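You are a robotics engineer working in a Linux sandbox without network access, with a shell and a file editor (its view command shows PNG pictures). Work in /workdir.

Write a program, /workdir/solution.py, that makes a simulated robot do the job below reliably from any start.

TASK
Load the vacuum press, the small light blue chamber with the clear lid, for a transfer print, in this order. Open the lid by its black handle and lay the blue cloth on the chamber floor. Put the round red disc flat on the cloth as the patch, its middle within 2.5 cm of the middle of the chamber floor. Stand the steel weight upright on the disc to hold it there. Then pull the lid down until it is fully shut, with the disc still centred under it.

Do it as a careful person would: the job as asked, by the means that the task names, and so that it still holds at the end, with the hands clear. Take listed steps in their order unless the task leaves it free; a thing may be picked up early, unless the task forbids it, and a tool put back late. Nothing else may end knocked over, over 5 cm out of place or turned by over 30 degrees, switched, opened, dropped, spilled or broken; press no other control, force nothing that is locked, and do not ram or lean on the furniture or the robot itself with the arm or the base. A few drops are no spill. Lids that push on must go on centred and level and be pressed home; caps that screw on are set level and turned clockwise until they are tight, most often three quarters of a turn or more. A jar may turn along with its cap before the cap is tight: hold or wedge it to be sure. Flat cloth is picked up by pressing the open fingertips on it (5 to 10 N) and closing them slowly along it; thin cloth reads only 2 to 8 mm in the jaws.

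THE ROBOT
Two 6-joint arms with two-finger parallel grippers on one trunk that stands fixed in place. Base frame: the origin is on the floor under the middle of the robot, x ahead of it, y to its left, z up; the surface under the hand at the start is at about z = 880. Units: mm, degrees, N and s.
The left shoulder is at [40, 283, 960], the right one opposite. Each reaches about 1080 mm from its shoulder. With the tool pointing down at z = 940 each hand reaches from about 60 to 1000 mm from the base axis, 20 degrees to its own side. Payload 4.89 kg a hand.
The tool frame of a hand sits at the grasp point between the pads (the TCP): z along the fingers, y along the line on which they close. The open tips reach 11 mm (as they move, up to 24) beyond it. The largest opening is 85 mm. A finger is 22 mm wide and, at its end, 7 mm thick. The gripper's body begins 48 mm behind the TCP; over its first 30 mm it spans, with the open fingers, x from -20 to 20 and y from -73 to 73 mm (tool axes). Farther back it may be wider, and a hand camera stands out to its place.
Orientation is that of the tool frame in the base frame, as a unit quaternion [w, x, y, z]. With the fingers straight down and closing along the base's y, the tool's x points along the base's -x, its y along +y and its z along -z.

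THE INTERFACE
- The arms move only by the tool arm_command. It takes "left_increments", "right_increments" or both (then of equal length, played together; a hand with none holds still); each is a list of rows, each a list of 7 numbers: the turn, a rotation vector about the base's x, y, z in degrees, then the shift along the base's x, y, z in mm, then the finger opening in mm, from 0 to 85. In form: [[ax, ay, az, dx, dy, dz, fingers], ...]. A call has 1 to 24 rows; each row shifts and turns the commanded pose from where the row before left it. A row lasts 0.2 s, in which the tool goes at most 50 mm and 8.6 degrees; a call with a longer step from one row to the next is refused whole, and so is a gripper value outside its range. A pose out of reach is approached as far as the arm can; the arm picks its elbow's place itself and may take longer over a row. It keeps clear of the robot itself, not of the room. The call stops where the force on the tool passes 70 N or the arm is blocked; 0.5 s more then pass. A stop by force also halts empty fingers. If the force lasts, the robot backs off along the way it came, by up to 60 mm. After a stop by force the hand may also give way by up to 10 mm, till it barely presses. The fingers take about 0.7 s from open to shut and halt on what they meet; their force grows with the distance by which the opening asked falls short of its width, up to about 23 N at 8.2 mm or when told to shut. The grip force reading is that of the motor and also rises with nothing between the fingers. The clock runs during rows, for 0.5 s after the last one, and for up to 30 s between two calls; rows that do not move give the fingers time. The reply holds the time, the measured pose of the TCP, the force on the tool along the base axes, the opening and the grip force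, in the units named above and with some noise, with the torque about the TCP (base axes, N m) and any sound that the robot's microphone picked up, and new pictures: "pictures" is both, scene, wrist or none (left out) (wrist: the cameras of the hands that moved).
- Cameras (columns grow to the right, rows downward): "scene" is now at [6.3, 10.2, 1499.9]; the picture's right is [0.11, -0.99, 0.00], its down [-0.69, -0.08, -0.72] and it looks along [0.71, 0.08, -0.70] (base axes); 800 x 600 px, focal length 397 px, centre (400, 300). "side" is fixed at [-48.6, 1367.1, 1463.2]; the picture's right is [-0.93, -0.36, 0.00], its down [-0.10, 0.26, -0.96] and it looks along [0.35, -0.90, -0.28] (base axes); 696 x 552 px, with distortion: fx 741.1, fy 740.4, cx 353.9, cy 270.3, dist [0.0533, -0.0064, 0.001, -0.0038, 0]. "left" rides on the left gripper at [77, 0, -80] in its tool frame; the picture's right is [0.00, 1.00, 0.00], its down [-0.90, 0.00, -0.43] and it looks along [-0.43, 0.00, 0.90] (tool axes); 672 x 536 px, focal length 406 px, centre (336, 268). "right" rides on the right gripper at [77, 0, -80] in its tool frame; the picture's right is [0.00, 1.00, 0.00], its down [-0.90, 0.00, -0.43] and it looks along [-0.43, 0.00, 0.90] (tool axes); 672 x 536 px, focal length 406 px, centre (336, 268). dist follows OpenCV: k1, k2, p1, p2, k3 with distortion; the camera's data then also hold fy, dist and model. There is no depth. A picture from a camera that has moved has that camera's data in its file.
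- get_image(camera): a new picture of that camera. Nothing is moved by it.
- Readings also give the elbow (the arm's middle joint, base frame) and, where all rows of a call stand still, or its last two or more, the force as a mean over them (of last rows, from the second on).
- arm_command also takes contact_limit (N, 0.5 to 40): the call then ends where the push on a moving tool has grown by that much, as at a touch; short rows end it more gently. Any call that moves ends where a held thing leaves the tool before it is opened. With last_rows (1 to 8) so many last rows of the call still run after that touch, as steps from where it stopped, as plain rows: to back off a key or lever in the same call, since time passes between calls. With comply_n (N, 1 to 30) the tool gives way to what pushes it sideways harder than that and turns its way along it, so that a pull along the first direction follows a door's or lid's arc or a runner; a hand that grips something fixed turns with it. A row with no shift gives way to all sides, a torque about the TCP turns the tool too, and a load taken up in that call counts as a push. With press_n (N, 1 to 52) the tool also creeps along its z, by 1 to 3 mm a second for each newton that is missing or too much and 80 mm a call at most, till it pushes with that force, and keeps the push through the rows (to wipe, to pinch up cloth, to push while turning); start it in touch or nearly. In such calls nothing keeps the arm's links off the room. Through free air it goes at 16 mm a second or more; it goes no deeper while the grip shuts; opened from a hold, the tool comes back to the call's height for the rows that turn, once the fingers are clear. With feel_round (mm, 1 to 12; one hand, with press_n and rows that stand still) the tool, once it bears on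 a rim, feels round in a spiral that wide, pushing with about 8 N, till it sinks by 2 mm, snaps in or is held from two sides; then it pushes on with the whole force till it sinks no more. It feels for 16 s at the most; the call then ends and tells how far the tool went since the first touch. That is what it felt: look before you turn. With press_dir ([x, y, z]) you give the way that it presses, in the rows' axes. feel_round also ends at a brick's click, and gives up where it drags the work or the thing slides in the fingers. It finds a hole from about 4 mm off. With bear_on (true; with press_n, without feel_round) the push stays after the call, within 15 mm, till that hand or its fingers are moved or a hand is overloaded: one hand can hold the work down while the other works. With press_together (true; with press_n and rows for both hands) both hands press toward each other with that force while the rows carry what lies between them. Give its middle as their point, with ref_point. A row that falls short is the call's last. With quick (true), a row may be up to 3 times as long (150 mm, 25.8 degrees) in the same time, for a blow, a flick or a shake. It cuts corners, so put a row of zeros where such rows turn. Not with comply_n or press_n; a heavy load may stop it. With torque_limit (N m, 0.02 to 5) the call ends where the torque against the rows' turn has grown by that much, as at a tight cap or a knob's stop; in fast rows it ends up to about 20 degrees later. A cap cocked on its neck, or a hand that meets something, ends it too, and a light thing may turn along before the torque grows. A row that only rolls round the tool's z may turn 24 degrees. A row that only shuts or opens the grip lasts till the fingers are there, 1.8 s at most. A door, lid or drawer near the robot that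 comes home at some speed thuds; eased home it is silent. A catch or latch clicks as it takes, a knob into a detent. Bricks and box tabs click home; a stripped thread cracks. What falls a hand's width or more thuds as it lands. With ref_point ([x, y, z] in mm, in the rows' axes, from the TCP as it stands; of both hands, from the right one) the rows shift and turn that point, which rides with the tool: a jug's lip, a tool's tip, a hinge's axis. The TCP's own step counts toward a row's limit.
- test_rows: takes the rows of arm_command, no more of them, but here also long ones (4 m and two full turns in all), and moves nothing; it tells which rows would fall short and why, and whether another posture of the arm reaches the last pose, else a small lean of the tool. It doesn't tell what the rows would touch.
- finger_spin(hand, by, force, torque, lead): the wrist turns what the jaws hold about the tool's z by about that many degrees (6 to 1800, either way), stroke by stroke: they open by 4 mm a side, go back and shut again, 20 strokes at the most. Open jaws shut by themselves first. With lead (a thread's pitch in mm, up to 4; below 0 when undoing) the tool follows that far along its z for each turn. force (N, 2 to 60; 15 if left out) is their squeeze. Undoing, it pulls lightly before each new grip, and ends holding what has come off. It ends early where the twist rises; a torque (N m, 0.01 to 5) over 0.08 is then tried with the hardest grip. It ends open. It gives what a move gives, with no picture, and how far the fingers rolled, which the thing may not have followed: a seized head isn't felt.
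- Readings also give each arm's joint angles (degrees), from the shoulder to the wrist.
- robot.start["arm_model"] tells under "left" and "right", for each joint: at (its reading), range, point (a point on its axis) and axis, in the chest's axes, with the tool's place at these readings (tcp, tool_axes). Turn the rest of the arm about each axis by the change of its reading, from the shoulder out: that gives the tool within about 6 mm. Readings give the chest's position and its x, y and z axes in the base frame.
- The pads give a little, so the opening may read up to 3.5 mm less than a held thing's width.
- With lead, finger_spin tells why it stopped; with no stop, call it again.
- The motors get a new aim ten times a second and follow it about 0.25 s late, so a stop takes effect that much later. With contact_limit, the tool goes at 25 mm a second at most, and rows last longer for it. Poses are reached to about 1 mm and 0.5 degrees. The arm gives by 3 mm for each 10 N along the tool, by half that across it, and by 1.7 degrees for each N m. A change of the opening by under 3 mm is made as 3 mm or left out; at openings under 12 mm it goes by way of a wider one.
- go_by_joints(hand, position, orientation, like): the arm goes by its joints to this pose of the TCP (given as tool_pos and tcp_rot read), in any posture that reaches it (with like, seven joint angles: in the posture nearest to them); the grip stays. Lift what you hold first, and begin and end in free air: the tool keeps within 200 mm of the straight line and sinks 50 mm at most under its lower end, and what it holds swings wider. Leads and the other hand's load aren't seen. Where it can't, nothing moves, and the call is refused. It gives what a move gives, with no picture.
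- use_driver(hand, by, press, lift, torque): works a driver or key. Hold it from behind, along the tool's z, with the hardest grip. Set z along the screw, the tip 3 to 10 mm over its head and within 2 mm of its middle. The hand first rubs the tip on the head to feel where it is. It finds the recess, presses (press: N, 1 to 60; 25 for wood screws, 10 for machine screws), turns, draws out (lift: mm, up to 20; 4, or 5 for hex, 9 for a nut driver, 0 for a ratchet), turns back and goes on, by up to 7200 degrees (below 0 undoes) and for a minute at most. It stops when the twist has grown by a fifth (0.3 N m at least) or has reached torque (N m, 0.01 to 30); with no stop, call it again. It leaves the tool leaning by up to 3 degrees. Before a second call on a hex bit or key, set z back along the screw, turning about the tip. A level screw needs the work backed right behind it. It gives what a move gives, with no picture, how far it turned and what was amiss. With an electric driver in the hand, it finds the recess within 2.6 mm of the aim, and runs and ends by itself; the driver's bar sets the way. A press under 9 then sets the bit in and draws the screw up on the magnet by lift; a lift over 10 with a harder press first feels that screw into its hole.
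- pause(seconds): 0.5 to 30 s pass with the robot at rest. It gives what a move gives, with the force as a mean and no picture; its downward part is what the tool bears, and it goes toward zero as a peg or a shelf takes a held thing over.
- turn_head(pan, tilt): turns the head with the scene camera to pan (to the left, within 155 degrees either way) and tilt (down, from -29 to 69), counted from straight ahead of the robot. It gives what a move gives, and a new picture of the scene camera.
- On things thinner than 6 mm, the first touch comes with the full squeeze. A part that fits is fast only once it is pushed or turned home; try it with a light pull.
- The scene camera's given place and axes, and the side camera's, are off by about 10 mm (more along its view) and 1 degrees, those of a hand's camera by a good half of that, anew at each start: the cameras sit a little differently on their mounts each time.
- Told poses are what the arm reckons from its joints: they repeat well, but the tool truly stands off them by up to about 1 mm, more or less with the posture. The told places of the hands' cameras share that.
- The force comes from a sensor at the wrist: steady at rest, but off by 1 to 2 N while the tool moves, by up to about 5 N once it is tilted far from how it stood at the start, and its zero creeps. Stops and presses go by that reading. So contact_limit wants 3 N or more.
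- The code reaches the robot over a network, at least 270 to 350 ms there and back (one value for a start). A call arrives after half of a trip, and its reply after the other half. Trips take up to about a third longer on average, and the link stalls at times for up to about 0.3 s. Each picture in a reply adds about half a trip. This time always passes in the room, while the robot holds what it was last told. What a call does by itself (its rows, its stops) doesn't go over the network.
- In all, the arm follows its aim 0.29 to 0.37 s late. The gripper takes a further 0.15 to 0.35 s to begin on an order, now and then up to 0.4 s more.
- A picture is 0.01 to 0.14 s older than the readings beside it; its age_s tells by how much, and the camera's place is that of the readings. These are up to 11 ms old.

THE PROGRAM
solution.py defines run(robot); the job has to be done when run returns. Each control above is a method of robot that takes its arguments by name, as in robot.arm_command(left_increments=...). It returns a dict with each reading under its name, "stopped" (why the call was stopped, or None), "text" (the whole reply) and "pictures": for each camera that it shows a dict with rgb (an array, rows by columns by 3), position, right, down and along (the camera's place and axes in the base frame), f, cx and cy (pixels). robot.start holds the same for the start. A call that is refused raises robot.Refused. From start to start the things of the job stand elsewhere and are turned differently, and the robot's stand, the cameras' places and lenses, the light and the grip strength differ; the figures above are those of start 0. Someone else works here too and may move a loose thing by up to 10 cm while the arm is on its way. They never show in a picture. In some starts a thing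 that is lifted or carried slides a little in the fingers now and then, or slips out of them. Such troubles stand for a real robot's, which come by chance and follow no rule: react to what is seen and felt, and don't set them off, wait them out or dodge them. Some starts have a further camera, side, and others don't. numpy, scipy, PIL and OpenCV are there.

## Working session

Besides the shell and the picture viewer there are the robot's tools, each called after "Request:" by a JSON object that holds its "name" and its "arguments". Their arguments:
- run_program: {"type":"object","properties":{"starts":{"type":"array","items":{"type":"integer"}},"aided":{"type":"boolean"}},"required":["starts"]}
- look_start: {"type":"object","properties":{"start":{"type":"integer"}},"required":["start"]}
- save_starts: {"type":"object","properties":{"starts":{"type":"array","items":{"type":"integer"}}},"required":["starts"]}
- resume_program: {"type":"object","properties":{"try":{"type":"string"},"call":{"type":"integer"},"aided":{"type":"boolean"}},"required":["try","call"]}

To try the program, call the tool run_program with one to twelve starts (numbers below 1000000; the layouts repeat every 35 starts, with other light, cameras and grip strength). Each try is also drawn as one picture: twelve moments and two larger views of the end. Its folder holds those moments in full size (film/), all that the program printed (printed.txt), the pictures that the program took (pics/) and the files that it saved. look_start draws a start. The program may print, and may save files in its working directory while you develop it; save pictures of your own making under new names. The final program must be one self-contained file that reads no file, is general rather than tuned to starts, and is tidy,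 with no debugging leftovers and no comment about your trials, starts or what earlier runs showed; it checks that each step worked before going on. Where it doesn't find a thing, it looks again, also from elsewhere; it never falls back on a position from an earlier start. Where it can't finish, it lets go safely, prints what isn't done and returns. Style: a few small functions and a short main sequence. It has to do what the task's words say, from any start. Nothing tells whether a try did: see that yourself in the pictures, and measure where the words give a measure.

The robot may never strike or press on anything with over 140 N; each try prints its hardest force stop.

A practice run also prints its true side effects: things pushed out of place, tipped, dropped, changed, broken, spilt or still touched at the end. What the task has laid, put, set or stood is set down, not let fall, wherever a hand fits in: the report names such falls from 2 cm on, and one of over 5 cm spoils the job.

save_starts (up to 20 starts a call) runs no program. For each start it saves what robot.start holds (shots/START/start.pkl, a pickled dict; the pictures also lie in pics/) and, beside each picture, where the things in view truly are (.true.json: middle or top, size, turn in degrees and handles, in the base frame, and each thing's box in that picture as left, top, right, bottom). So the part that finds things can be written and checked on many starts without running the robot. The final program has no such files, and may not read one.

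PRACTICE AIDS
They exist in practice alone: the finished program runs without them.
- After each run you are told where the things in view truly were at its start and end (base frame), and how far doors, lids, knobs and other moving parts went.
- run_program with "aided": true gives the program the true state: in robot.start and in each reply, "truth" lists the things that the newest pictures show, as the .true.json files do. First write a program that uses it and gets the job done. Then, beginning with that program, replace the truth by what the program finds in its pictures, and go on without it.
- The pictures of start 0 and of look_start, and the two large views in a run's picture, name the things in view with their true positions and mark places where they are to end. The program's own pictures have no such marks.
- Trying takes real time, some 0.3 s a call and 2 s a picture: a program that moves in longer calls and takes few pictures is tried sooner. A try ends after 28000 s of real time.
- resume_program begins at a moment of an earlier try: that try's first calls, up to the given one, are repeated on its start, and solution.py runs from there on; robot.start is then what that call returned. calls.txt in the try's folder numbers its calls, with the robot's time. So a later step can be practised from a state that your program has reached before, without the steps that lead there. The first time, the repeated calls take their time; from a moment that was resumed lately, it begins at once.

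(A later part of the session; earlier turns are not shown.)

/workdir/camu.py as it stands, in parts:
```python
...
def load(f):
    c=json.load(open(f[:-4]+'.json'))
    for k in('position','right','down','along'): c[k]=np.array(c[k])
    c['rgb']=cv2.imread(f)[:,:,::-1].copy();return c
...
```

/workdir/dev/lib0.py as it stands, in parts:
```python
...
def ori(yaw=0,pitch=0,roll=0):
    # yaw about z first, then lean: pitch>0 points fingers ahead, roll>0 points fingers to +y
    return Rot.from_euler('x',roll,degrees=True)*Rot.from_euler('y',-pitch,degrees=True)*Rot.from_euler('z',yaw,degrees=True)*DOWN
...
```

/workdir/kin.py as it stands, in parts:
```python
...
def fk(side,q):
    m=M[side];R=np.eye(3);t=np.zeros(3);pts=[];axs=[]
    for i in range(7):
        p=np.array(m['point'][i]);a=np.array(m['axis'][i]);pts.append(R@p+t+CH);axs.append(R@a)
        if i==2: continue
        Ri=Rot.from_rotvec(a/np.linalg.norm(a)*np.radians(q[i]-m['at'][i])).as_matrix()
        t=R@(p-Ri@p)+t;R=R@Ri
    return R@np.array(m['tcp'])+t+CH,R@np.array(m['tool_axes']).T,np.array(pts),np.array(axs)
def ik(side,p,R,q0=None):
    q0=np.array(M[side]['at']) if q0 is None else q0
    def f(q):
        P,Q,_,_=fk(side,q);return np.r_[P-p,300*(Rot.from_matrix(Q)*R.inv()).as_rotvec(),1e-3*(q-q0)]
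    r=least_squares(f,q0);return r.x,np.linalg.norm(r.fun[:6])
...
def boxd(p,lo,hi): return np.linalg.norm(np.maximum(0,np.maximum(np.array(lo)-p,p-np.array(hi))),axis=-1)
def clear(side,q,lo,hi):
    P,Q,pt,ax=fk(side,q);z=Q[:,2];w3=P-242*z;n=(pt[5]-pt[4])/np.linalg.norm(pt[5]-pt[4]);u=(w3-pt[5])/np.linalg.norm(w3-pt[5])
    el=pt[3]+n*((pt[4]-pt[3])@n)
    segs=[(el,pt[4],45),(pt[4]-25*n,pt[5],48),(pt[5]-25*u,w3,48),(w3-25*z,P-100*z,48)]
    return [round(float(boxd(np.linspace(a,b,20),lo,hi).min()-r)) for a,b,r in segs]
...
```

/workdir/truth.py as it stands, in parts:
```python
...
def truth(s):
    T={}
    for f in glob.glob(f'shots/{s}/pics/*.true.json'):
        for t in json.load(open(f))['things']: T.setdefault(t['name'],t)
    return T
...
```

View /workdir/runs/011_start0/film.png

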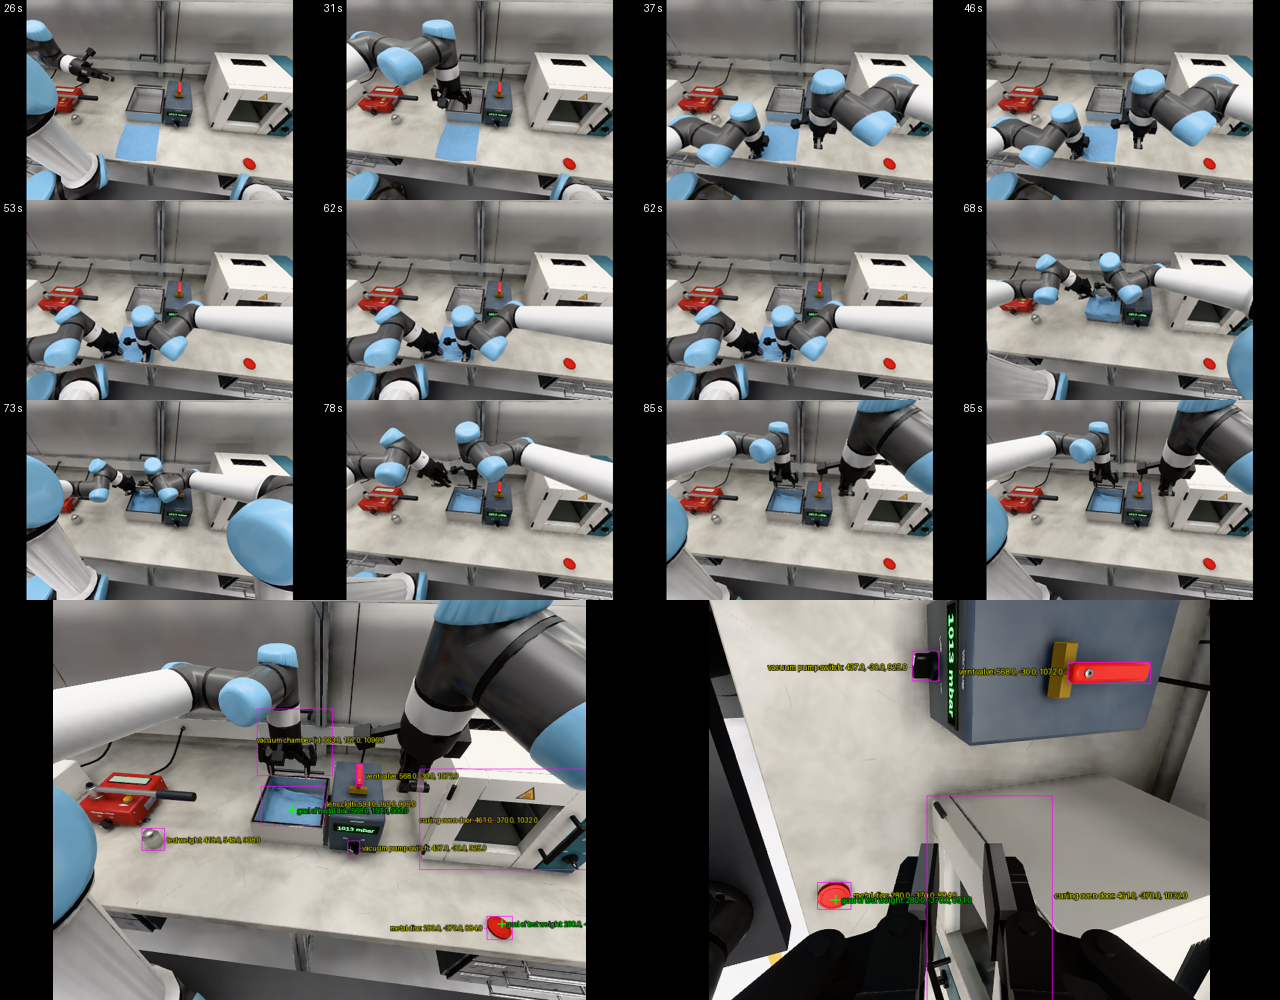

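View /workdir/runs/011_start0/pics/039_left.png

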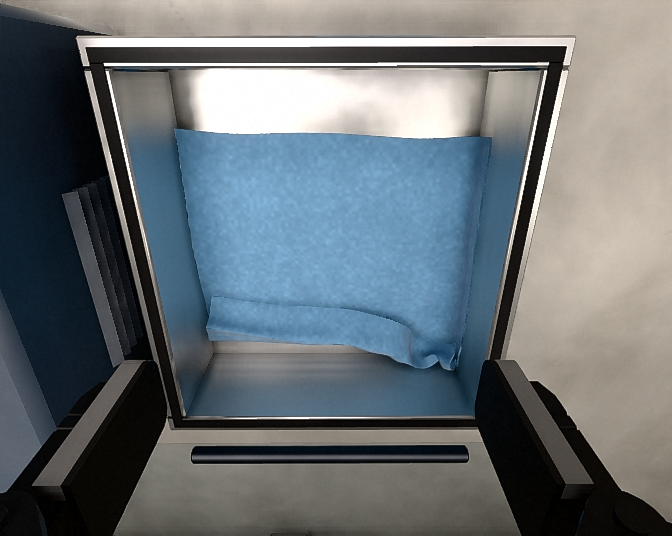

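```bash
cd /workdir; cat runs/011_start0/printed.txt | cut -c1-260; python -c "
from truth import *
import json
T=truth(0)
for k,v in T.items(): print(k,{a:b for a,b in v.items() if a!='box'})
"
```

```text
pinch t 46.5 [258.9 228.6 905.6] z [  -0.6    0.3 -100. ] F [-1.2  0.9  7.2] T [-0.01, -0.03, 0.0] w 4.1 3.1 stop None J [15.0, -28.4, 0.0, 146.7, 117.9, 90.1, -75.2]
 t 50.9 [263.3  98.6 915.4] z [  -0.1   -0.1 -100. ] F [-0.2  0.2  0.7] T [-0.02, -0.05, -0.01] w 21.6 0.1 stop None J [54.7, 15.2, 0.0, 107.6, 122.6, 90.0, 144.8]
pinch t 61.5 [263.4  98.8 905.4] z [  -0.3    0.  -100. ] F [-0.9 -1.4  7.2] T [-0.04, 0.06, 0.02] w 3.1 5.0 stop None J [54.6, 16.0, 0.0, 108.3, 124.2, 89.9, 144.7]
137.39999999999998
 t 64.5 [ 378.6  237.  1095.2] z [ 15.2 -45.5 -87.7] F [ 0.8  0.  -0.4] T [-0.05, 0.1, -0.04] w 1.9 22.8 stop None J [-12.9, -33.3, 0.0, 125.2, 95.0, 61.5, -104.6]
 t 64.5 [ 378.    98.4 1092.9] z [ 17.6  -0.1 -98.4] F [0.3 0.3 0. ] T [-0.06, 0.04, -0.02] w 2.4 3.3 stop None J [48.8, 11.5, 0.0, 86.8, 104.9, 97.6, 138.3]
  cloth  [-181.    9.  106.] [[-177, -81, 3], [-157, 92, 14], [-191, 92, 160], [-194, -85, 154]] top 188.0 open 0.14
  cloth  [-71.   7.  70.] [[-115, -93, 8], [-112, 103, 8], [-24, 91, 91], [-32, -84, 90]] top 118.0 open 0.51
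  cloth  [-8.  6. 32.] [[-81, -89, 16], [-97, 85, 15], [22, 89, 66], [25, -84, 58]] top 89.0 open 0.57
 t 73.0 [623.5 236.2 984.3] z [ 40.8 -45.4 -79.2] F [ 0.4 -0.6  0. ] T [-0.01, 0.08, 0.05] w 1.9 22.8 stop None J [-7.5, 7.3, 0.0, 121.4, 152.2, 59.7, -97.6]
 t 73.0 [622.8  99.1 984.4] z [ 45.7   0.  -89. ] F [-1.1  0.3  0.1] T [-0.05, -0.13, 0.01] w 2.4 3.3 stop None J [37.7, 31.9, 0.0, 82.1, 136.1, 106.3, 124.5]
  cloth  [19.  8. 26.] [[-67, -89, 7], [-69, 90, 19], [61, 88, 52], [60, -84, 46]] top 77.0 open 0.62
 t 75.2 [622.6 236.  983.2] z [ 40.5 -45.4 -79.4] F [ 0.5 -0.2  0. ] T [-0.05, 0.05, 0.04] w 18.0 0.1 stop None J [-7.5, 7.3, 0.0, 121.6, 152.3, 59.7, -97.6]
 t 75.2 [622.7  99.3 983.6] z [ 45.9   0.  -88.8] F [-0.5  0.1  0.7] T [-0.03, -0.02, 0.02] w 18.5 0.1 stop None J [37.7, 31.9, 0.0, 82.1, 136.2, 106.3, 124.5]
  cloth  [26.  8.  5.] [[-68, -89, 7], [-64, 89, 23], [76, 88, 19], [46, -83, 4]] top 31.0 open 0.72
  cloth  [26.  8.  5.] [[-68, -89, 7], [-64, 89, 23], [76, 88, 19], [46, -83, 4]] top 31.0 open 0.72
 t 84.8 [ 548.7  157.1 1079.7] z [  -0.6   -0.2 -100. ] F [-0.6  0.   0.1] T [0.01, -0.1, 0.01] w 85.2 0.0 stop None J [14.2, 7.0, 0.0, 91.8, 98.6, 89.8, 14.1]
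  cloth  [26.  8.  5.] [[-68, -89, 7], [-64, 89, 23], [76, 88, 19], [46, -83, 4]] top 31.0 open 0.72
vacuum chamber lid {'name': 'vacuum chamber lid', 'centre': [566.0, 157.0, 975.0], 'handles': [[483.0, 157.0, 1018.0]], 'moves': 'turns', 'axis': [0.0, 1.0, 0.0], 'pivot': [681.0, 140.0, 982.0], 'now': -0.0, 'shut_open': [0.0, 100.0]}
lens cloth {'name': 'lens cloth', 'centre': [337.0, 162.0, 881.0], 'corners': [[237.0, 255.0, 881.0], [246.0, 59.0, 882.0], [444.0, 65.0, 884.0], [436.0, 263.0, 881.0]], 'top_z': 884.0, 'own_corners': [[444.0, 65.0, 884.0], [436.0, 263.0, 881.0], [237.0, 255.0, 881.0], [246.0, 59.0, 882.0]], 'lies_open': 1.0}
vacuum chamber floor {'name': 'vacuum chamber floor', 'top': [568.0, 157.0, 900.0], 'size': [160.0, 170.0], 'yaw': -90.0}
metal disc {'name': 'metal disc', 'centre': [280.0, -370.0, 884.0], 'size': [50.0, 50.0, 8.0], 'yaw': -128.0, 'tilt': 0, 'foot_top_z': [880.0, 888.0]}
test weight {'name': 'test weight', 'centre': [418.0, 548.0, 908.0], 'size': [45.0, 45.0, 56.0], 'yaw': -151.0, 'tilt': 0, 'foot_top_z': [880.0, 936.0]}
vent valve {'name': 'vent valve', 'centre': [568.0, -30.0, 1072.0], 'handles': [[588.0, -30.0, 1072.0]], 'moves': 'turns', 'axis': [0.0, 0.0, -1.0], 'pivot': [538.0, -30.0, 1042.0], 'now': 0.0, 'shut_open': [0.0, 90.0]}
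curing oven door {'name': 'curing oven door', 'centre': [461.0, -370.0, 1032.0], 'handles': [[412.0, -488.0, 1032.0]], 'moves': 'turns', 'axis': [0.0, 0.0, -1.0], 'pivot': [448.0, -220.0, 885.0], 'now': 0.0, 'shut_open': [0.0, 115.0]}
vacuum pump switch {'name': 'vacuum pump switch', 'centre': [437.0, -30.0, 925.0], 'handles': [[430.0, -30.0, 925.0]], 'moves': 'turns', 'axis': [1.0, 0.0, 0.0], 'pivot': [448.0, -30.0, 925.0], 'now': 0.0, 'shut_open': [0.0, 90.0]}
parts bin {'name': 'parts bin', 'centre': [788.0, 310.0, 1500.0], 'size': [150.0, 230.0, 100.0], 'yaw': -90.0, 'tilt': 0, 'foot_top_z': [1450.0, 1550.0]}
```

```bash
cd /workdir; cat > kin4.py <<'E'
from kin import *
from truth import *
print({k:v for k,v in M['right'].items()})
for F in ([568,108,900],[568,208,900],[618,207,900],[668,158,900],[668,208,900]):
  F=np.array(F,float);print(F)
  for side in('left','right'):
    for z in (20,120,200):
      q,e=ik(side,F+[0,0,z],ori(0))
      P,Q,pt,ax=fk(side,q)
      print(' ',side,z,q.round(),round(e),'lid',clear(side,q,F+[88,-106,82],F+[125,106,304]),'shelf',clear(side,q,F+[82,-2000,528],F+[400,2000,650]),'oven',clear(side,q,F+[-120,-800,-20],F+[300,-377,290]),'w1',(pt[4]-F).round(),'w2',(pt[5]-F).round())
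E
python kin4.py
```

```text
{'at': [23.28, -7.09, 0.0, 66.42, 59.36, 89.82, 23.28], 'range': [[-170.0, 170.0], [-95.0, 112.0], [0.0, 0.0], [2.0, 164.0], [-66.0, 273.0], [-170.0, 170.0], [-175.0, 175.0]], 'point': [[60.0, -420.0, 0.0], [5.5, -293.2, 0.0], [5.5, -293.2, 0.0], [9.1, -434.3, 421.8], [318.8, -301.0, 621.7], [268.6, -184.4, 621.7], [360.4, -144.6, 521.8]], 'axis': [[0.0, 0.0, 1.0], [-0.3952, 0.9186, 0.0], [0.0, 0.0, 0.0], [-0.3952, 0.9186, 0.0], [0.3952, -0.9186, 0.0], [-0.9186, -0.3952, -0.0006], [-0.0007, 0.0031, -1.0]], 'slides': [False, False, False, False, False, False, False], 'tcp': [360.3, -144.1, 379.7], 'tool_axes': [[-1.0, 0.0001, 0.0007], [0.0001, 1.0, 0.0031], [-0.0007, 0.0031, -1.0]]}
[568. 108. 900.]
  left 20 [ 19.  20.   0. 101. 120.  90.  19.] 0 lid [105, 102, 40, 40] shelf [253, 247, 230, 207] oven [484, 361, 329, 329] w1 [-54. 152. 262.] w2 [-95.  32. 262.]
  left 120 [ 19.  14.   0.  92. 106.  90.  19.] 0 lid [116, 113, 57, 40] shelf [170, 162, 137, 115] oven [489, 367, 336, 329] w1 [-54. 152. 362.] w2 [-95.  32. 362.]
  left 200 [19. 12.  0. 83. 95. 90. 19.] 0 lid [159, 156, 116, 40] shelf [116, 107, 71, 54] oven [506, 388, 358, 329] w1 [-54. 152. 442.] w2 [-95.  32. 442.]
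  right 20 [ 36.  37.   0.  74. 111.  90.  36.] 0 lid [65, 62, 40, 40] shelf [234, 228, 230, 207] oven [76, 147, 256, 329] w1 [  -7. -161.  262.] w2 [-81. -58. 262.]
  right 120 [36. 33. -0. 65. 98. 90. 36.] 0 lid [80, 76, 57, 40] shelf [144, 134, 137, 115] oven [104, 160, 265, 329] w1 [  -7. -161.  362.] w2 [-81. -58. 362.]
  right 200 [36. 33. -0. 54. 86. 90. 36.] 0 lid [132, 128, 116, 40] shelf [79, 66, 71, 54] oven [132, 199, 292, 329] w1 [  -7. -161.  442.] w2 [-81. -58. 442.]
[568. 208. 900.]
  left 20 [  9.  14.   0. 108. 122.  90.   9.] 0 lid [127, 123, 40, 40] shelf [266, 262, 230, 207] oven [472, 344, 329, 329] w1 [-80. 140. 262.] w2 [-99.  15. 262.]
  left 120 [  9.   8.  -0.  99. 108.  90.   9.] 0 lid [136, 133, 57, 40] shelf [187, 181, 137, 115] oven [477, 350, 336, 329] w1 [-80. 140. 362.] w2 [-99.  15. 362.]
  left 200 [ 9.  6.  0. 90. 96. 90.  9.] 0 lid [175, 172, 116, 40] shelf [138, 132, 71, 54] oven [494, 372, 358, 329] w1 [-80. 140. 442.] w2 [-99.  15. 442.]
  right 20 [ 41.  48.  -0.  55. 102.  90.  41.] 0 lid [51, 48, 40, 40] shelf [231, 224, 230, 207] oven [35, 149, 246, 329] w1 [   9. -161.  262.] w2 [-75. -66. 262.]
  right 120 [41. 46. -0. 43. 89. 90. 41.] 0 lid [67, 64, 57, 40] shelf [136, 127, 137, 115] oven [58, 162, 255, 329] w1 [   9. -161.  362.] w2 [-75. -66. 362.]
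  right 200 [41. 48. -0. 27. 75. 90. 41.] 0 lid [123, 120, 116, 40] shelf [68, 55, 71, 54] oven [70, 201, 283, 329] w1 [   9. -161.  442.] w2 [-75. -66. 442.]
[618. 207. 900.]
  left 20 [  8.  20.   0. 101. 120.  90.   8.] 0 lid [128, 125, 40, 40] shelf [267, 262, 230, 207] oven [472, 343, 329, 329] w1 [-82. 140. 262.] w2 [-99.  14. 262.]
  left 120 [  8.  14.  -0.  92. 106.  90.   8.] 0 lid [137, 134, 57, 40] shelf [188, 183, 137, 115] oven [477, 349, 336, 329] w1 [-82. 140. 362.] w2 [-99.  14. 362.]
  left 200 [ 8. 12. -0. 82. 95. 90.  8.] 0 lid [176, 173, 116, 40] shelf [140, 134, 71, 54] oven [493, 371, 358, 329] w1 [-82. 140. 442.] w2 [-99.  14. 442.]
  right 20 [39. 53. -0. 45. 98. 90. 39.] 0 lid [57, 53, 40, 40] shelf [233, 225, 230, 207] oven [45, 148, 250, 329] w1 [   3. -162.  262.] w2 [-78. -63. 262.]
  right 120 [39. 53. -0. 30. 83. 90. 39.] 0 lid [72, 69, 57, 40] shelf [139, 130, 137, 115] oven [55, 161, 259, 329] w1 [   3. -162.  362.] w2 [-78. -63. 362.]
  right 200 [39. 62.  0. -0. 63. 90. 39.] 4 lid [128, 124, 116, 42] shelf [76, 63, 74, 58] oven [48, 196, 282, 326] w1 [  -1. -165.  440.] w2 [-81. -67. 440.]
[668. 158. 900.]
  left 20 [ 12.  28.   0.  89. 116.  90.  12.] 0 lid [120, 117, 40, 40] shelf [263, 257, 230, 207] oven [477, 349, 329, 329] w1 [-72. 145. 262.] w2 [-98.  20. 262.]
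  left 120 [ 12.  23.   0.  80. 103.  90.  12.] 0 lid [130, 127, 57, 40] shelf [182, 175, 137, 115] oven [482, 356, 336, 329] w1 [-72. 145. 362.] w2 [-98.  20. 362.]
  left 200 [12. 22. -0. 70. 92. 90. 12.] 0 lid [170, 167, 116, 40] shelf [132, 124, 71, 54] oven [498, 377, 358, 329] w1 [-72. 145. 442.] w2 [-98.  20. 442.]
  right 20 [34. 53. -0. 45. 98. 90. 34.] 0 lid [68, 65, 40, 40] shelf [237, 229, 230, 207] oven [72, 147, 258, 329] w1 [ -11. -161.  262.] w2 [-83. -56. 262.]
  right 120 [34. 53. -0. 31. 83. 90. 34.] 0 lid [82, 79, 57, 40] shelf [145, 136, 137, 115] oven [81, 160, 267, 329] w1 [ -11. -161.  362.] w2 [-83. -56. 362.]
  right 200 [34. 62.  0. -0. 63. 90. 34.] 4 lid [135, 132, 116, 43] shelf [86, 73, 74, 58] oven [77, 196, 290, 327] w1 [ -14. -164.  440.] w2 [-86. -60. 440.]
[668. 208. 900.]
  left 20 [  7.  25.  -0.  92. 118.  90.   7.] 0 lid [129, 126, 40, 40] shelf [268, 264, 230, 207] oven [471, 342, 329, 329] w1 [-83. 139. 262.] w2 [-99.  13. 262.]
  left 120 [  7.  21.  -0.  84. 104.  90.   7.] 0 lid [139, 136, 57, 40] shelf [189, 184, 137, 115] oven [476, 348, 336, 329] w1 [-83. 139. 362.] w2 [-99.  13. 362.]
  left 200 [ 7. 19. -0. 74. 93. 90.  7.] 0 lid [177, 174, 116, 40] shelf [141, 136, 71, 54] oven [493, 370, 358, 329] w1 [-83. 139. 442.] w2 [-99.  13. 442.]
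  right 20 [37. 61. -0. 30. 91. 90. 37.] 0 lid [62, 58, 40, 40] shelf [234, 227, 230, 207] oven [56, 147, 254, 329] w1 [  -3. -162.  262.] w2 [-80. -60. 262.]
  right 120 [37. 68. -0. -0. 69. 90. 37.] 3 lid [79, 76, 59, 42] shelf [144, 135, 139, 117] oven [56, 157, 259, 327] w1 [  -6. -164.  360.] w2 [-83. -63. 360.]
  right 200 [37. 63.  0. -0. 67. 90. 37.] 28 lid [141, 138, 122, 57] shelf [104, 91, 94, 80] oven [60, 171, 262, 311] w1 [ -27. -185.  426.] w2 [-103.  -83.  426.]
```

```bash
cd /workdir; cat > crops.py <<'E'
import json,cv2,numpy as np,sys
name,cam,out=sys.argv[1:4]
ims=[]
for s in range(35):
    f=f'shots/{s}/pics/000_{cam}'
    T={t['name']:t for t in json.load(open(f+'.true.json'))['things']}
    im=cv2.imread(f+'.png')
    if name in T:
        l,t,r,b=T[name]['box'];c=((l+r)/2,(t+b)/2);h=int(max(r-l,b-t,30)*1.1)
        p=cv2.resize(cv2.getRectSubPix(im,(2*h,2*h),c),(180,180),interpolation=cv2.INTER_CUBIC)
    else: p=np.zeros((180,180,3),np.uint8)
    cv2.putText(p,str(s),(3,14),0,.5,(0,255,255),1);ims.append(p)
cv2.imwrite(out,np.vstack([np.hstack(ims[i:i+7]) for i in range(0,35,7)]))
E
python crops.py 'test weight' scene v/w_scene.png; python crops.py 'test weight' left v/w_left.png
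```

```text
Traceback (most recent call last):
  File "/workdir/crops.py", line 9, in <module>
    l,t,r,b=T[name]['box'];c=((l+r)/2,(t+b)/2);h=int(max(r-l,b-t,30)*1.1)
            ~~~~~~~^^^^^^^
KeyError: 'box'
```

```bash
cd /workdir; python -c "
import json
print(json.load(open('shots/0/pics/000_scene.true.json'))['things'][3])"
```

```text
{'name': 'metal disc', 'centre': [280.0, -370.0, 884.0], 'size': [50.0, 50.0, 8.0], 'yaw': -128.0, 'tilt': 0, 'foot_top_z': [880.0, 888.0], 'box': [651, 474, 689, 509]}
```

```bash
cd /workdir; sed -i "s/    if name in T:/    if name in T and 'box' in T[name]:/" crops.py; python crops.py 'test weight' scene v/w_scene.png; python crops.py 'test weight' left v/w_left.png
```

```text
(no output)
```

View /workdir/v/w_scene.png

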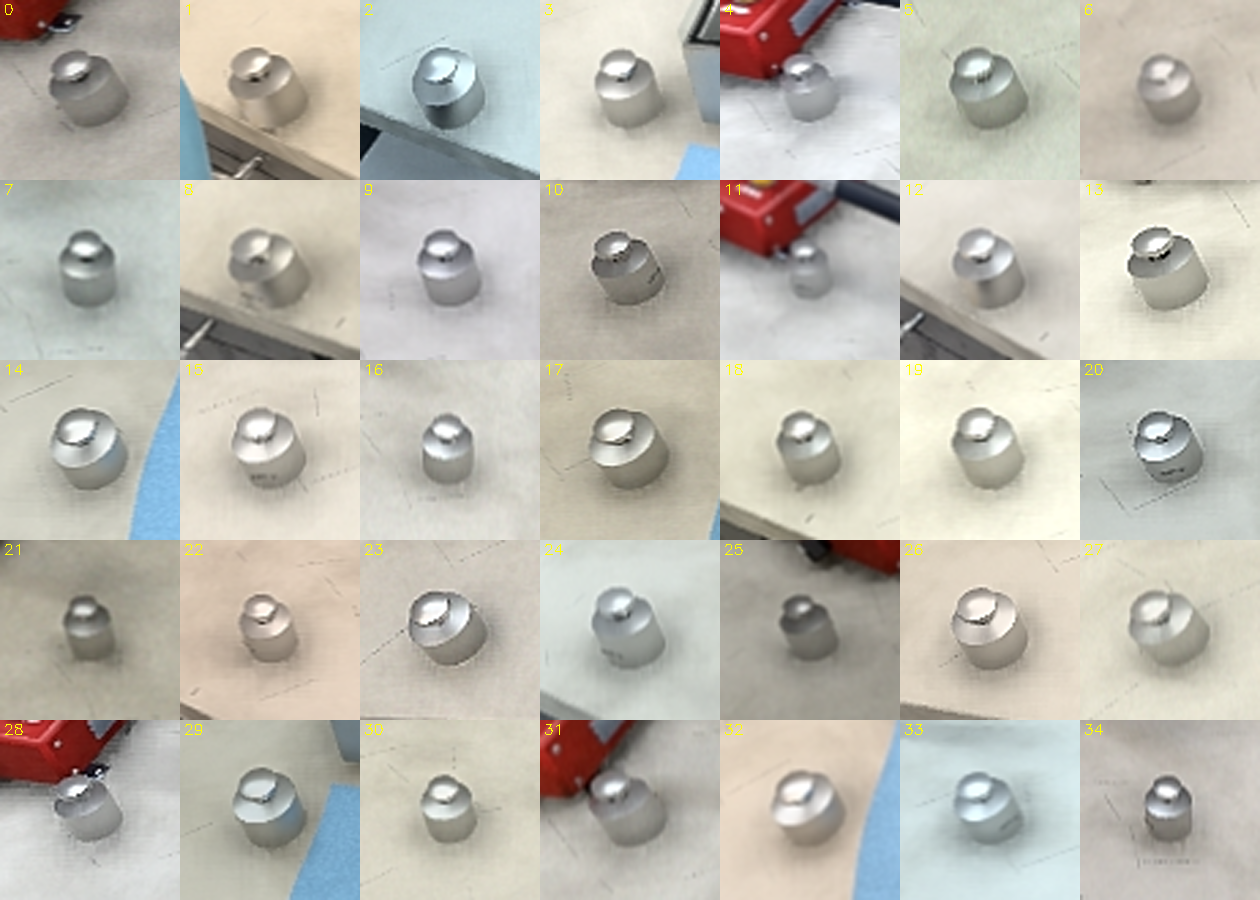

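View /workdir/v/w_left.png

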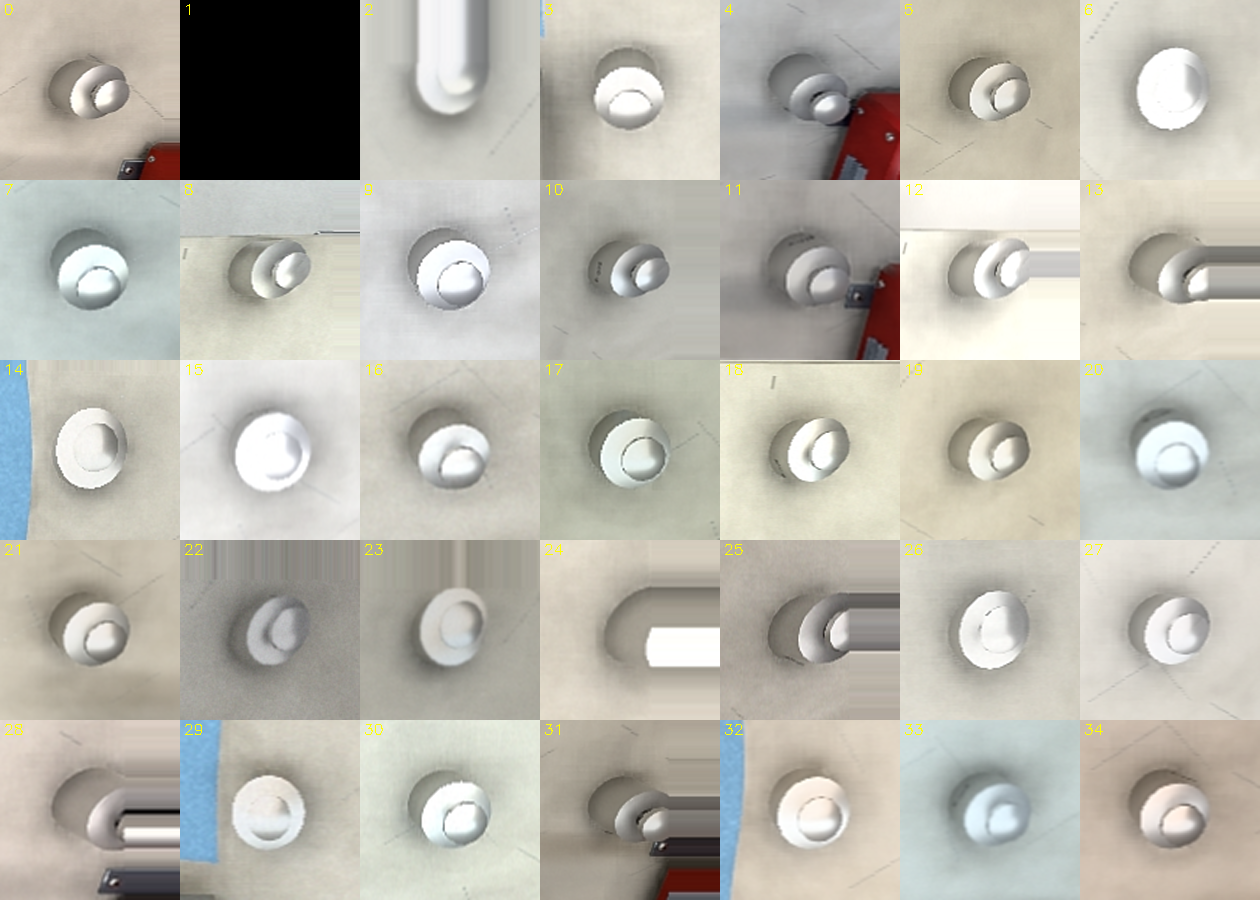

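```bash
cd /workdir; cat kin3.py; cat runs/006_start4/printed.txt | cut -c1-250; python -c "
from kin import *
print(M['left'])"
```

```text
from kin2 import *
def dense(w):
    a=w/2;ext=13*np.sqrt(max(0,1-(a/42.5)**2))
    P=[[x,s*y,z] for x in(-11,0,11) for y in(a,a+7) for s in(-1,1) for z in np.linspace(-26+ext,11+ext,16)]
    return np.vstack([grip_pts(w),P])
def postd(P):
    return min(np.hypot(np.hypot(P[:,0]+85,P[:,1]-s*37),np.maximum(0,P[:,2]-118)).min()-5 for s in(-1,1))
for th in (82,):
  res=[]
  for roll in (-60,-65,-70,-75):
    for pr in (30,35,40,45,50):
      for g in (-15,-8,0):
       for deep in (8,12):
        Rl=Rot.from_euler('y',-pr,degrees=True)*ori(90,0,roll)
        PP=[Rl.apply(dense(w)-[0,0,deep])+[-85,g,118] for w in(12,26)]
        lc=min(float(boxd(P,[-113,-106,70],[110,106,80]).min()) for P in PP)
        pc=[round(postd(P),1) for P in PP]
        if lc<6 or min(pc)<1: continue
        cl=[];el=[];j6=[]
        for F in ([568,208,900],[668,157,900]):
            F=np.array(F)
            h=F+[113,g,82]+Rot.from_euler('y',th,degrees=True).apply([-198,0,36]);R=Rot.from_euler('y',th,degrees=True)*Rl
            q,e=ik('left',h-R.apply([0,0,deep]),R,np.array([-6,35,0,50,50,40,83.]))
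            cl.append(min(clear('left',q,F+[82,-2000,528],F+[400,2000,650])));el.append(q[3]-e);j6.append(q[5])
        res.append((min(cl),round(min(el)),round(lc),[float(p) for p in pc],roll,pr,g,deep,round(min(j6))))
  print(th,'(shelf clearance, elbow, lid clearance, post, roll, rel pitch, g, deep, j6)')
  for r in sorted([r for r in res if r[1]>8 and r[0]>5],reverse=True)[:30]:print(r)
 t 8.2 [ 581.3  155.7 1021.7] z [ 22.8 -92.1 -31.7] F [1.6 1.  0.9] T [0.05, 0.11, -0.22] w 27.9 0.0 stop None J [-11.6, 11.6, 0.0, 126.1, 144.7, 18.6, 60.4]
 t 10.1 [ 580.8  155.7 1021.4] z [ 22.7 -92.1 -31.8] F [-0.6  1.2  0.9] T [0.09, 0.13, -0.52] w 12.0 35.7 stop None J [-11.6, 11.5, 0.0, 126.1, 144.3, 18.6, 60.1]
42 t 13.9 [ 656.3  155.7 1144.8] z [ -1.5 -91.9 -39.3] F [-7.5  4.7 -0.5] T [-0.2, 0.2, -0.37] w 11.7 36.0 stop None J [-8.9, 15.4, 0.0, 88.3, 82.1, 25.1, 67.6]
84 t 17.9 [ 798.8  155.8 1187.4] z [-23.4 -92.1 -31.1] F [-1.6  4.1  3.7] T [-0.2, 0.42, -0.21] w 11.7 36.2 stop None J [-6.7, 55.6, 0.0, 14.1, 22.2, 27.5, 78.6]
 t 19.9 [ 799.   155.9 1187.3] z [-23.4 -92.1 -31. ] F [ 1.5  0.3 -1.9] T [-0.29, 0.14, -0.19] w 26.4 0.1 stop None J [-6.7, 55.6, 0.0, 14.1, 22.1, 27.5, 78.4]
 t 21.7 [ 818.3  155.  1207.7] z [-15.5 -96.3 -22.2] F [ 1.5  0.6 -1.9] T [-0.31, 0.09, -0.21] w 26.4 0.1 stop None J [-7.4, 59.6, 0.0, 5.6, 14.0, 20.8, 74.7]
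 t 23.1 [ 816.4  178.6 1207.8] z [-15.  -96.3 -22.3] F [ 1.8 -0.1 -1.3] T [-0.2, 0.08, -0.24] w 26.4 0.1 stop None J [-9.1, 61.4, 0.0, 1.5, 9.3, 22.0, 72.1]
 t 25.8 [ 547.7  293.1 1190. ] z [-14.5 -96.4 -22.3] F [ 1.9  0.1 -1.2] T [-0.18, 0.09, -0.27] w 26.4 0.0 stop None J [-26.0, 12.2, 0.0, 83.6, 27.5, 36.7, 55.4]
 t 30.8 [ 448.9  156.6 1130.4] z [  -0.2    0.6 -100. ] F [0.6 0.5 0.2] T [-0.07, 0.08, 0.0] w 85.2 0.0 stop None J [17.7, -5.4, 0.0, 96.9, 91.3, 90.3, 17.7]
    {'name': 'vacuum chamber lid', 'centre': [713.0, 158.0, 1075.0], 'handles': [[705.0, 158.0, 1168.0]], 'pivot': [781.0, 140.0, 982.0], 'now': 57.4}
{'at': [8.24, -11.37, 0.0, 78.02, 66.66, 90.01, 8.25], 'range': [[-170.0, 170.0], [-95.0, 112.0], [0.0, 0.0], [2.0, 164.0], [-66.0, 273.0], [-170.0, 170.0], [-175.0, 175.0]], 'point': [[60.0, 420.0, 0.0], [40.2, 283.4, 0.0], [40.2, 283.4, 0.0], [-23.9, 425.1, 416.7], [332.2, 373.5, 572.1], [314.0, 247.8, 572.1], [413.0, 233.5, 472.1]], 'axis': [[0.0, 0.0, -1.0], [0.1432, 0.9897, 0.0], [0.0, 0.0, 0.0], [0.1432, 0.9897, 0.0], [-0.1432, -0.9897, 0.0], [0.9897, -0.1432, 0.0003], [-0.0003, -0.0001, 1.0]], 'slides': [False, False, False, False, False, False, False], 'tcp': [413.1, 233.5, 330.1], 'tool_axes': [[-1.0, -0.0003, -0.0003], [-0.0003, 1.0, 0.0001], [0.0003, 0.0001, -1.0]]}
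```

View /workdir/runs/006_start4/film.png

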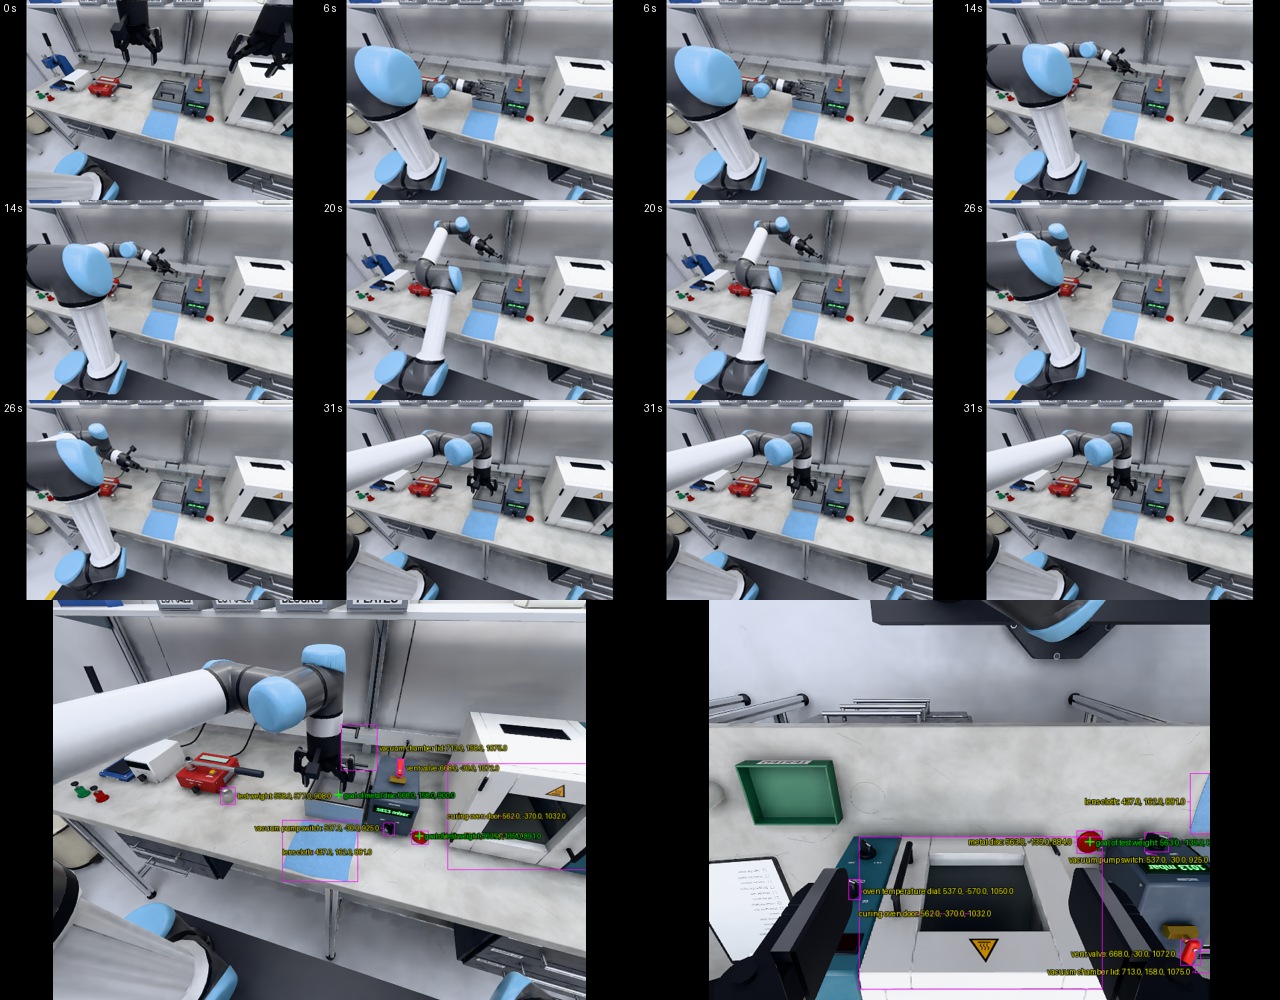

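```bash
cd /workdir; cat > kin5.py <<'E'
from kin import *
import itertools
def ext(w): return 11+57*(np.sqrt(1-(w/114-.1045)**2)-.766)
def boxpts(lo,hi,s=6):
    g=[np.linspace(a,b,max(2,int((b-a)/s)+1)) for a,b in zip(lo,hi)]
    P=np.stack(np.meshgrid(*g),-1).reshape(-1,3)
    return P[((P==lo)|(P==hi)).any(1)]
def hand(w):
    e=ext(w);a=w/2;P=[]
    for s in(1,-1):
        for lo,hi in(([-11,a,e-38],[11,a+7.5,e]),([-9,a,e-55],[9,a+20,e-38]),([-14,0,e-70],[14,a+32,e-55]),([-20,0,-90],[20,64+a*.2,e-70])):
            P.append(boxpts(lo,hi,3 if lo[0]==-11 else 7)*[1,s,1])
    for z in np.linspace(-78,-160,9):
        t=np.linspace(0,6.28,24);P.append(np.c_[40*np.cos(t),40*np.sin(t),0*t+z])
    P+= [boxpts([55,-22,-110],[100,22,-62],10),boxpts([-58,-25,-103],[-20,25,-65],10)]
    return np.vstack(P)
Ry=lambda a:Rot.from_euler('y',a,degrees=True)
def lidd(P,th):
    Q=Ry(-th).apply(P-[113,0,82])+[113,0,82]
    lid=boxd(Q,[-113,-106,70],[110,106,80]).min()
    post=min(np.hypot(np.hypot(Q[:,0]+85,Q[:,1]-s*37),np.maximum(0,Q[:,2]-118)).min()-5 for s in(-1,1))
    bar=np.hypot(np.hypot(Q[:,0]+85,Q[:,2]-118),np.maximum(0,abs(Q[:,1])-50)).min()-6
    return lid,post,bar
def check(poses,th,w=26,Fs=([568,208,900],[568,108,900],[668,157,900],[668,208,900],[668,108,900]),n=5,pr=True):
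    H=hand(w);qs=[np.array([-6,35,0,50,50,40,83.])]*len(Fs);out=[]
    for (p,P),(q,Q) in zip(poses,poses[1:]):
        for s in np.linspace(0,1,n)[(1 if out else 0):]:
            x=np.array(p)*(1-s)+np.array(q)*s;R=Rot.from_rotvec((Q*P.inv()).as_rotvec()*s)*P
            W=R.apply(H)+x;d=lidd(W,th);el=[];sh=[];j6=[]
            for i,F in enumerate(Fs):
                F=np.array(F);qs[i],e=ik('left',F+x,R,qs[i]);el.append(round(qs[i][3]-e*3));j6.append(round(qs[i][5]));sh.append(min(clear('left',qs[i],F+[82,-2000,528],F+[400,2000,650])))
                if qs[i][3]<8: qs[i][3]=8
            out.append((x,d,el,sh))
            if pr:print(x.round(),np.round(d,1),'elbow',el,'shelf',sh,'j6',j6)
    return out
def lidpose(th,off=0,g=-11,deep=9,roll=-67,da=0,d=(0,0,0)):
    pr=35+th*12/84
    h=np.array([113,g,82])+Ry(th).apply([-198,0,36]);Y=Ry(th-pr)
    Q=Ry(da)*Y*ori(90,0,roll-off*.23)
    return h-(Y*ori(90,0,roll)).apply([0,0,deep])+Y.apply([0,0,off])+d,Q
if __name__=='__main__':
    check([lidpose(84),lidpose(84,32),lidpose(84,32,g=135)],84)
    print()
    check([lidpose(84),lidpose(84,28,da=-12),lidpose(84,28,da=-37,d=(-5,30,22)),lidpose(84,28,da=-37,d=(-10,145,15)),lidpose(84,28,da=-37,d=(-270,145,0))],84)
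E
python kin5.py
```

```text
[130.  -3. 285.] [ 3.   0.9 -3.2] elbow [53, 57, 16, 7, 20] shelf [19, 34, 27, 21, 35] j6 [31, 25, 27, 30, 25]
[135.  -3. 292.] [6.7 6.2 3.5] elbow [52, 57, 13, -3, 19] shelf [16, 32, 25, 19, 33] j6 [30, 24, 26, 29, 23]
[140.  -3. 298.] [10.4 12.6  7.1] elbow [51, 56, 9, -10, 17] shelf [14, 29, 22, 17, 31] j6 [28, 22, 24, 27, 22]
[145.  -3. 305.] [14.1 16.8 10.3] elbow [50, 55, -1, -16, 15] shelf [11, 27, 20, 16, 29] j6 [27, 20, 22, 25, 20]
[149.  -3. 311.] [17.8 21.7 16.6] elbow [49, 55, -6, -23, 12] shelf [9, 25, 18, 14, 26] j6 [25, 19, 21, 23, 18]
[149.  34. 311.] [18.8 22.4 16.6] elbow [47, 53, -18, -37, -3] shelf [6, 17, 15, 12, 20] j6 [28, 21, 23, 25, 20]
[149.  70. 311.] [35.6 21.2 16.6] elbow [44, 51, -31, -53, -14] shelf [4, 12, 13, 11, 16] j6 [30, 23, 24, 27, 22]
[149. 107. 311.] [35.6 49.6 37.1] elbow [41, 48, -47, -71, -27] shelf [2, 8, 12, 11, 14] j6 [33, 26, 26, 29, 24]
[149. 143. 311.] [39.6 84.  70.6] elbow [37, 46, -64, -92, -41] shelf [1, 5, 11, 12, 12] j6 [36, 29, 28, 30, 26]

[130.  -3. 285.] [ 3.   0.9 -3.2] elbow [53, 57, 16, 7, 20] shelf [19, 34, 27, 21, 35] j6 [31, 25, 27, 30, 25]
[134.  -3. 291.] [6.7 5.5 2.7] elbow [54, 58, 19, 11, 23] shelf [17, 33, 26, 19, 35] j6 [30, 24, 26, 29, 23]
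[139.  -3. 297.] [10.6 11.   5.2] elbow [55, 59, 21, 14, 26] shelf [15, 33, 25, 17, 35] j6 [28, 22, 24, 27, 22]
[143.  -3. 302.] [14.7 13.3  5.2] elbow [55, 61, 24, 16, 29] shelf [13, 34, 24, 16, 36] j6 [26, 20, 22, 25, 20]
[147.  -3. 308.] [19.  15.8  8.9] elbow [56, 62, 26, 18, 31] shelf [11, 35, 24, 14, 38] j6 [25, 19, 21, 23, 18]
[146.   5. 313.] [19.2 23.7 12.4] elbow [58, 64, 31, 24, 36] shelf [7, 35, 22, 10, 39] j6 [24, 19, 21, 23, 18]
[145.  12. 319.] [18.4 28.7 16. ] elbow [60, 67, 36, 29, 41] shelf [3, 38, 23, 8, 42] j6 [24, 19, 20, 23, 18]
[143.  20. 324.] [17.8 30.3 19.8] elbow [61, 69, 40, 34, 44] shelf [2, 43, 27, 9, 48] j6 [24, 18, 20, 22, 18]
[142.  27. 330.] [17.5 32.  23.8] elbow [63, 71, 43, 37, 48] shelf [4, 47, 32, 13, 52] j6 [23, 18, 19, 21, 18]
[141.  56. 328.] [15.6 23.1 22.1] elbow [61, 70, 41, 34, 46] shelf [-3, 36, 23, 6, 43] j6 [25, 19, 20, 23, 19]
[140.  85. 326.] [21.  33.5 24.3] elbow [59, 68, 38, 31, 44] shelf [-8, 25, 15, 1, 33] j6 [26, 21, 22, 24, 20]
[138. 114. 325.] [30.3 56.9 44.3] elbow [57, 66, 35, 27, 41] shelf [-12, 15, 8, -4, 24] j6 [28, 22, 23, 26, 21]
[137. 142. 323.] [33.1 83.6 70.1] elbow [55, 64, 32, 22, 39] shelf [-14, 7, 3, -7, 16] j6 [30, 24, 25, 28, 22]
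[ 72. 142. 319.] [14.5 83.4 76.9] elbow [69, 76, 52, 47, 57] shelf [28, 50, 47, 37, 58] j6 [33, 25, 26, 29, 23]
[  7. 142. 315.] [ 51.7  84.3 118.8] elbow [80, 87, 67, 63, 71] shelf [82, 98, 96, 89, 104] j6 [36, 27, 28, 31, 24]
[-58. 142. 312.] [107.5  85.2 174.8] elbow [89, 95, 79, 75, 82] shelf [137, 149, 149, 144, 150] j6 [39, 30, 30, 34, 26]
[-123.  142.  308.] [156.7  86.3 226.6] elbow [97, 103, 88, 85, 92] shelf [194, 202, 202, 201, 202] j6 [44, 33, 33, 37, 28]
```

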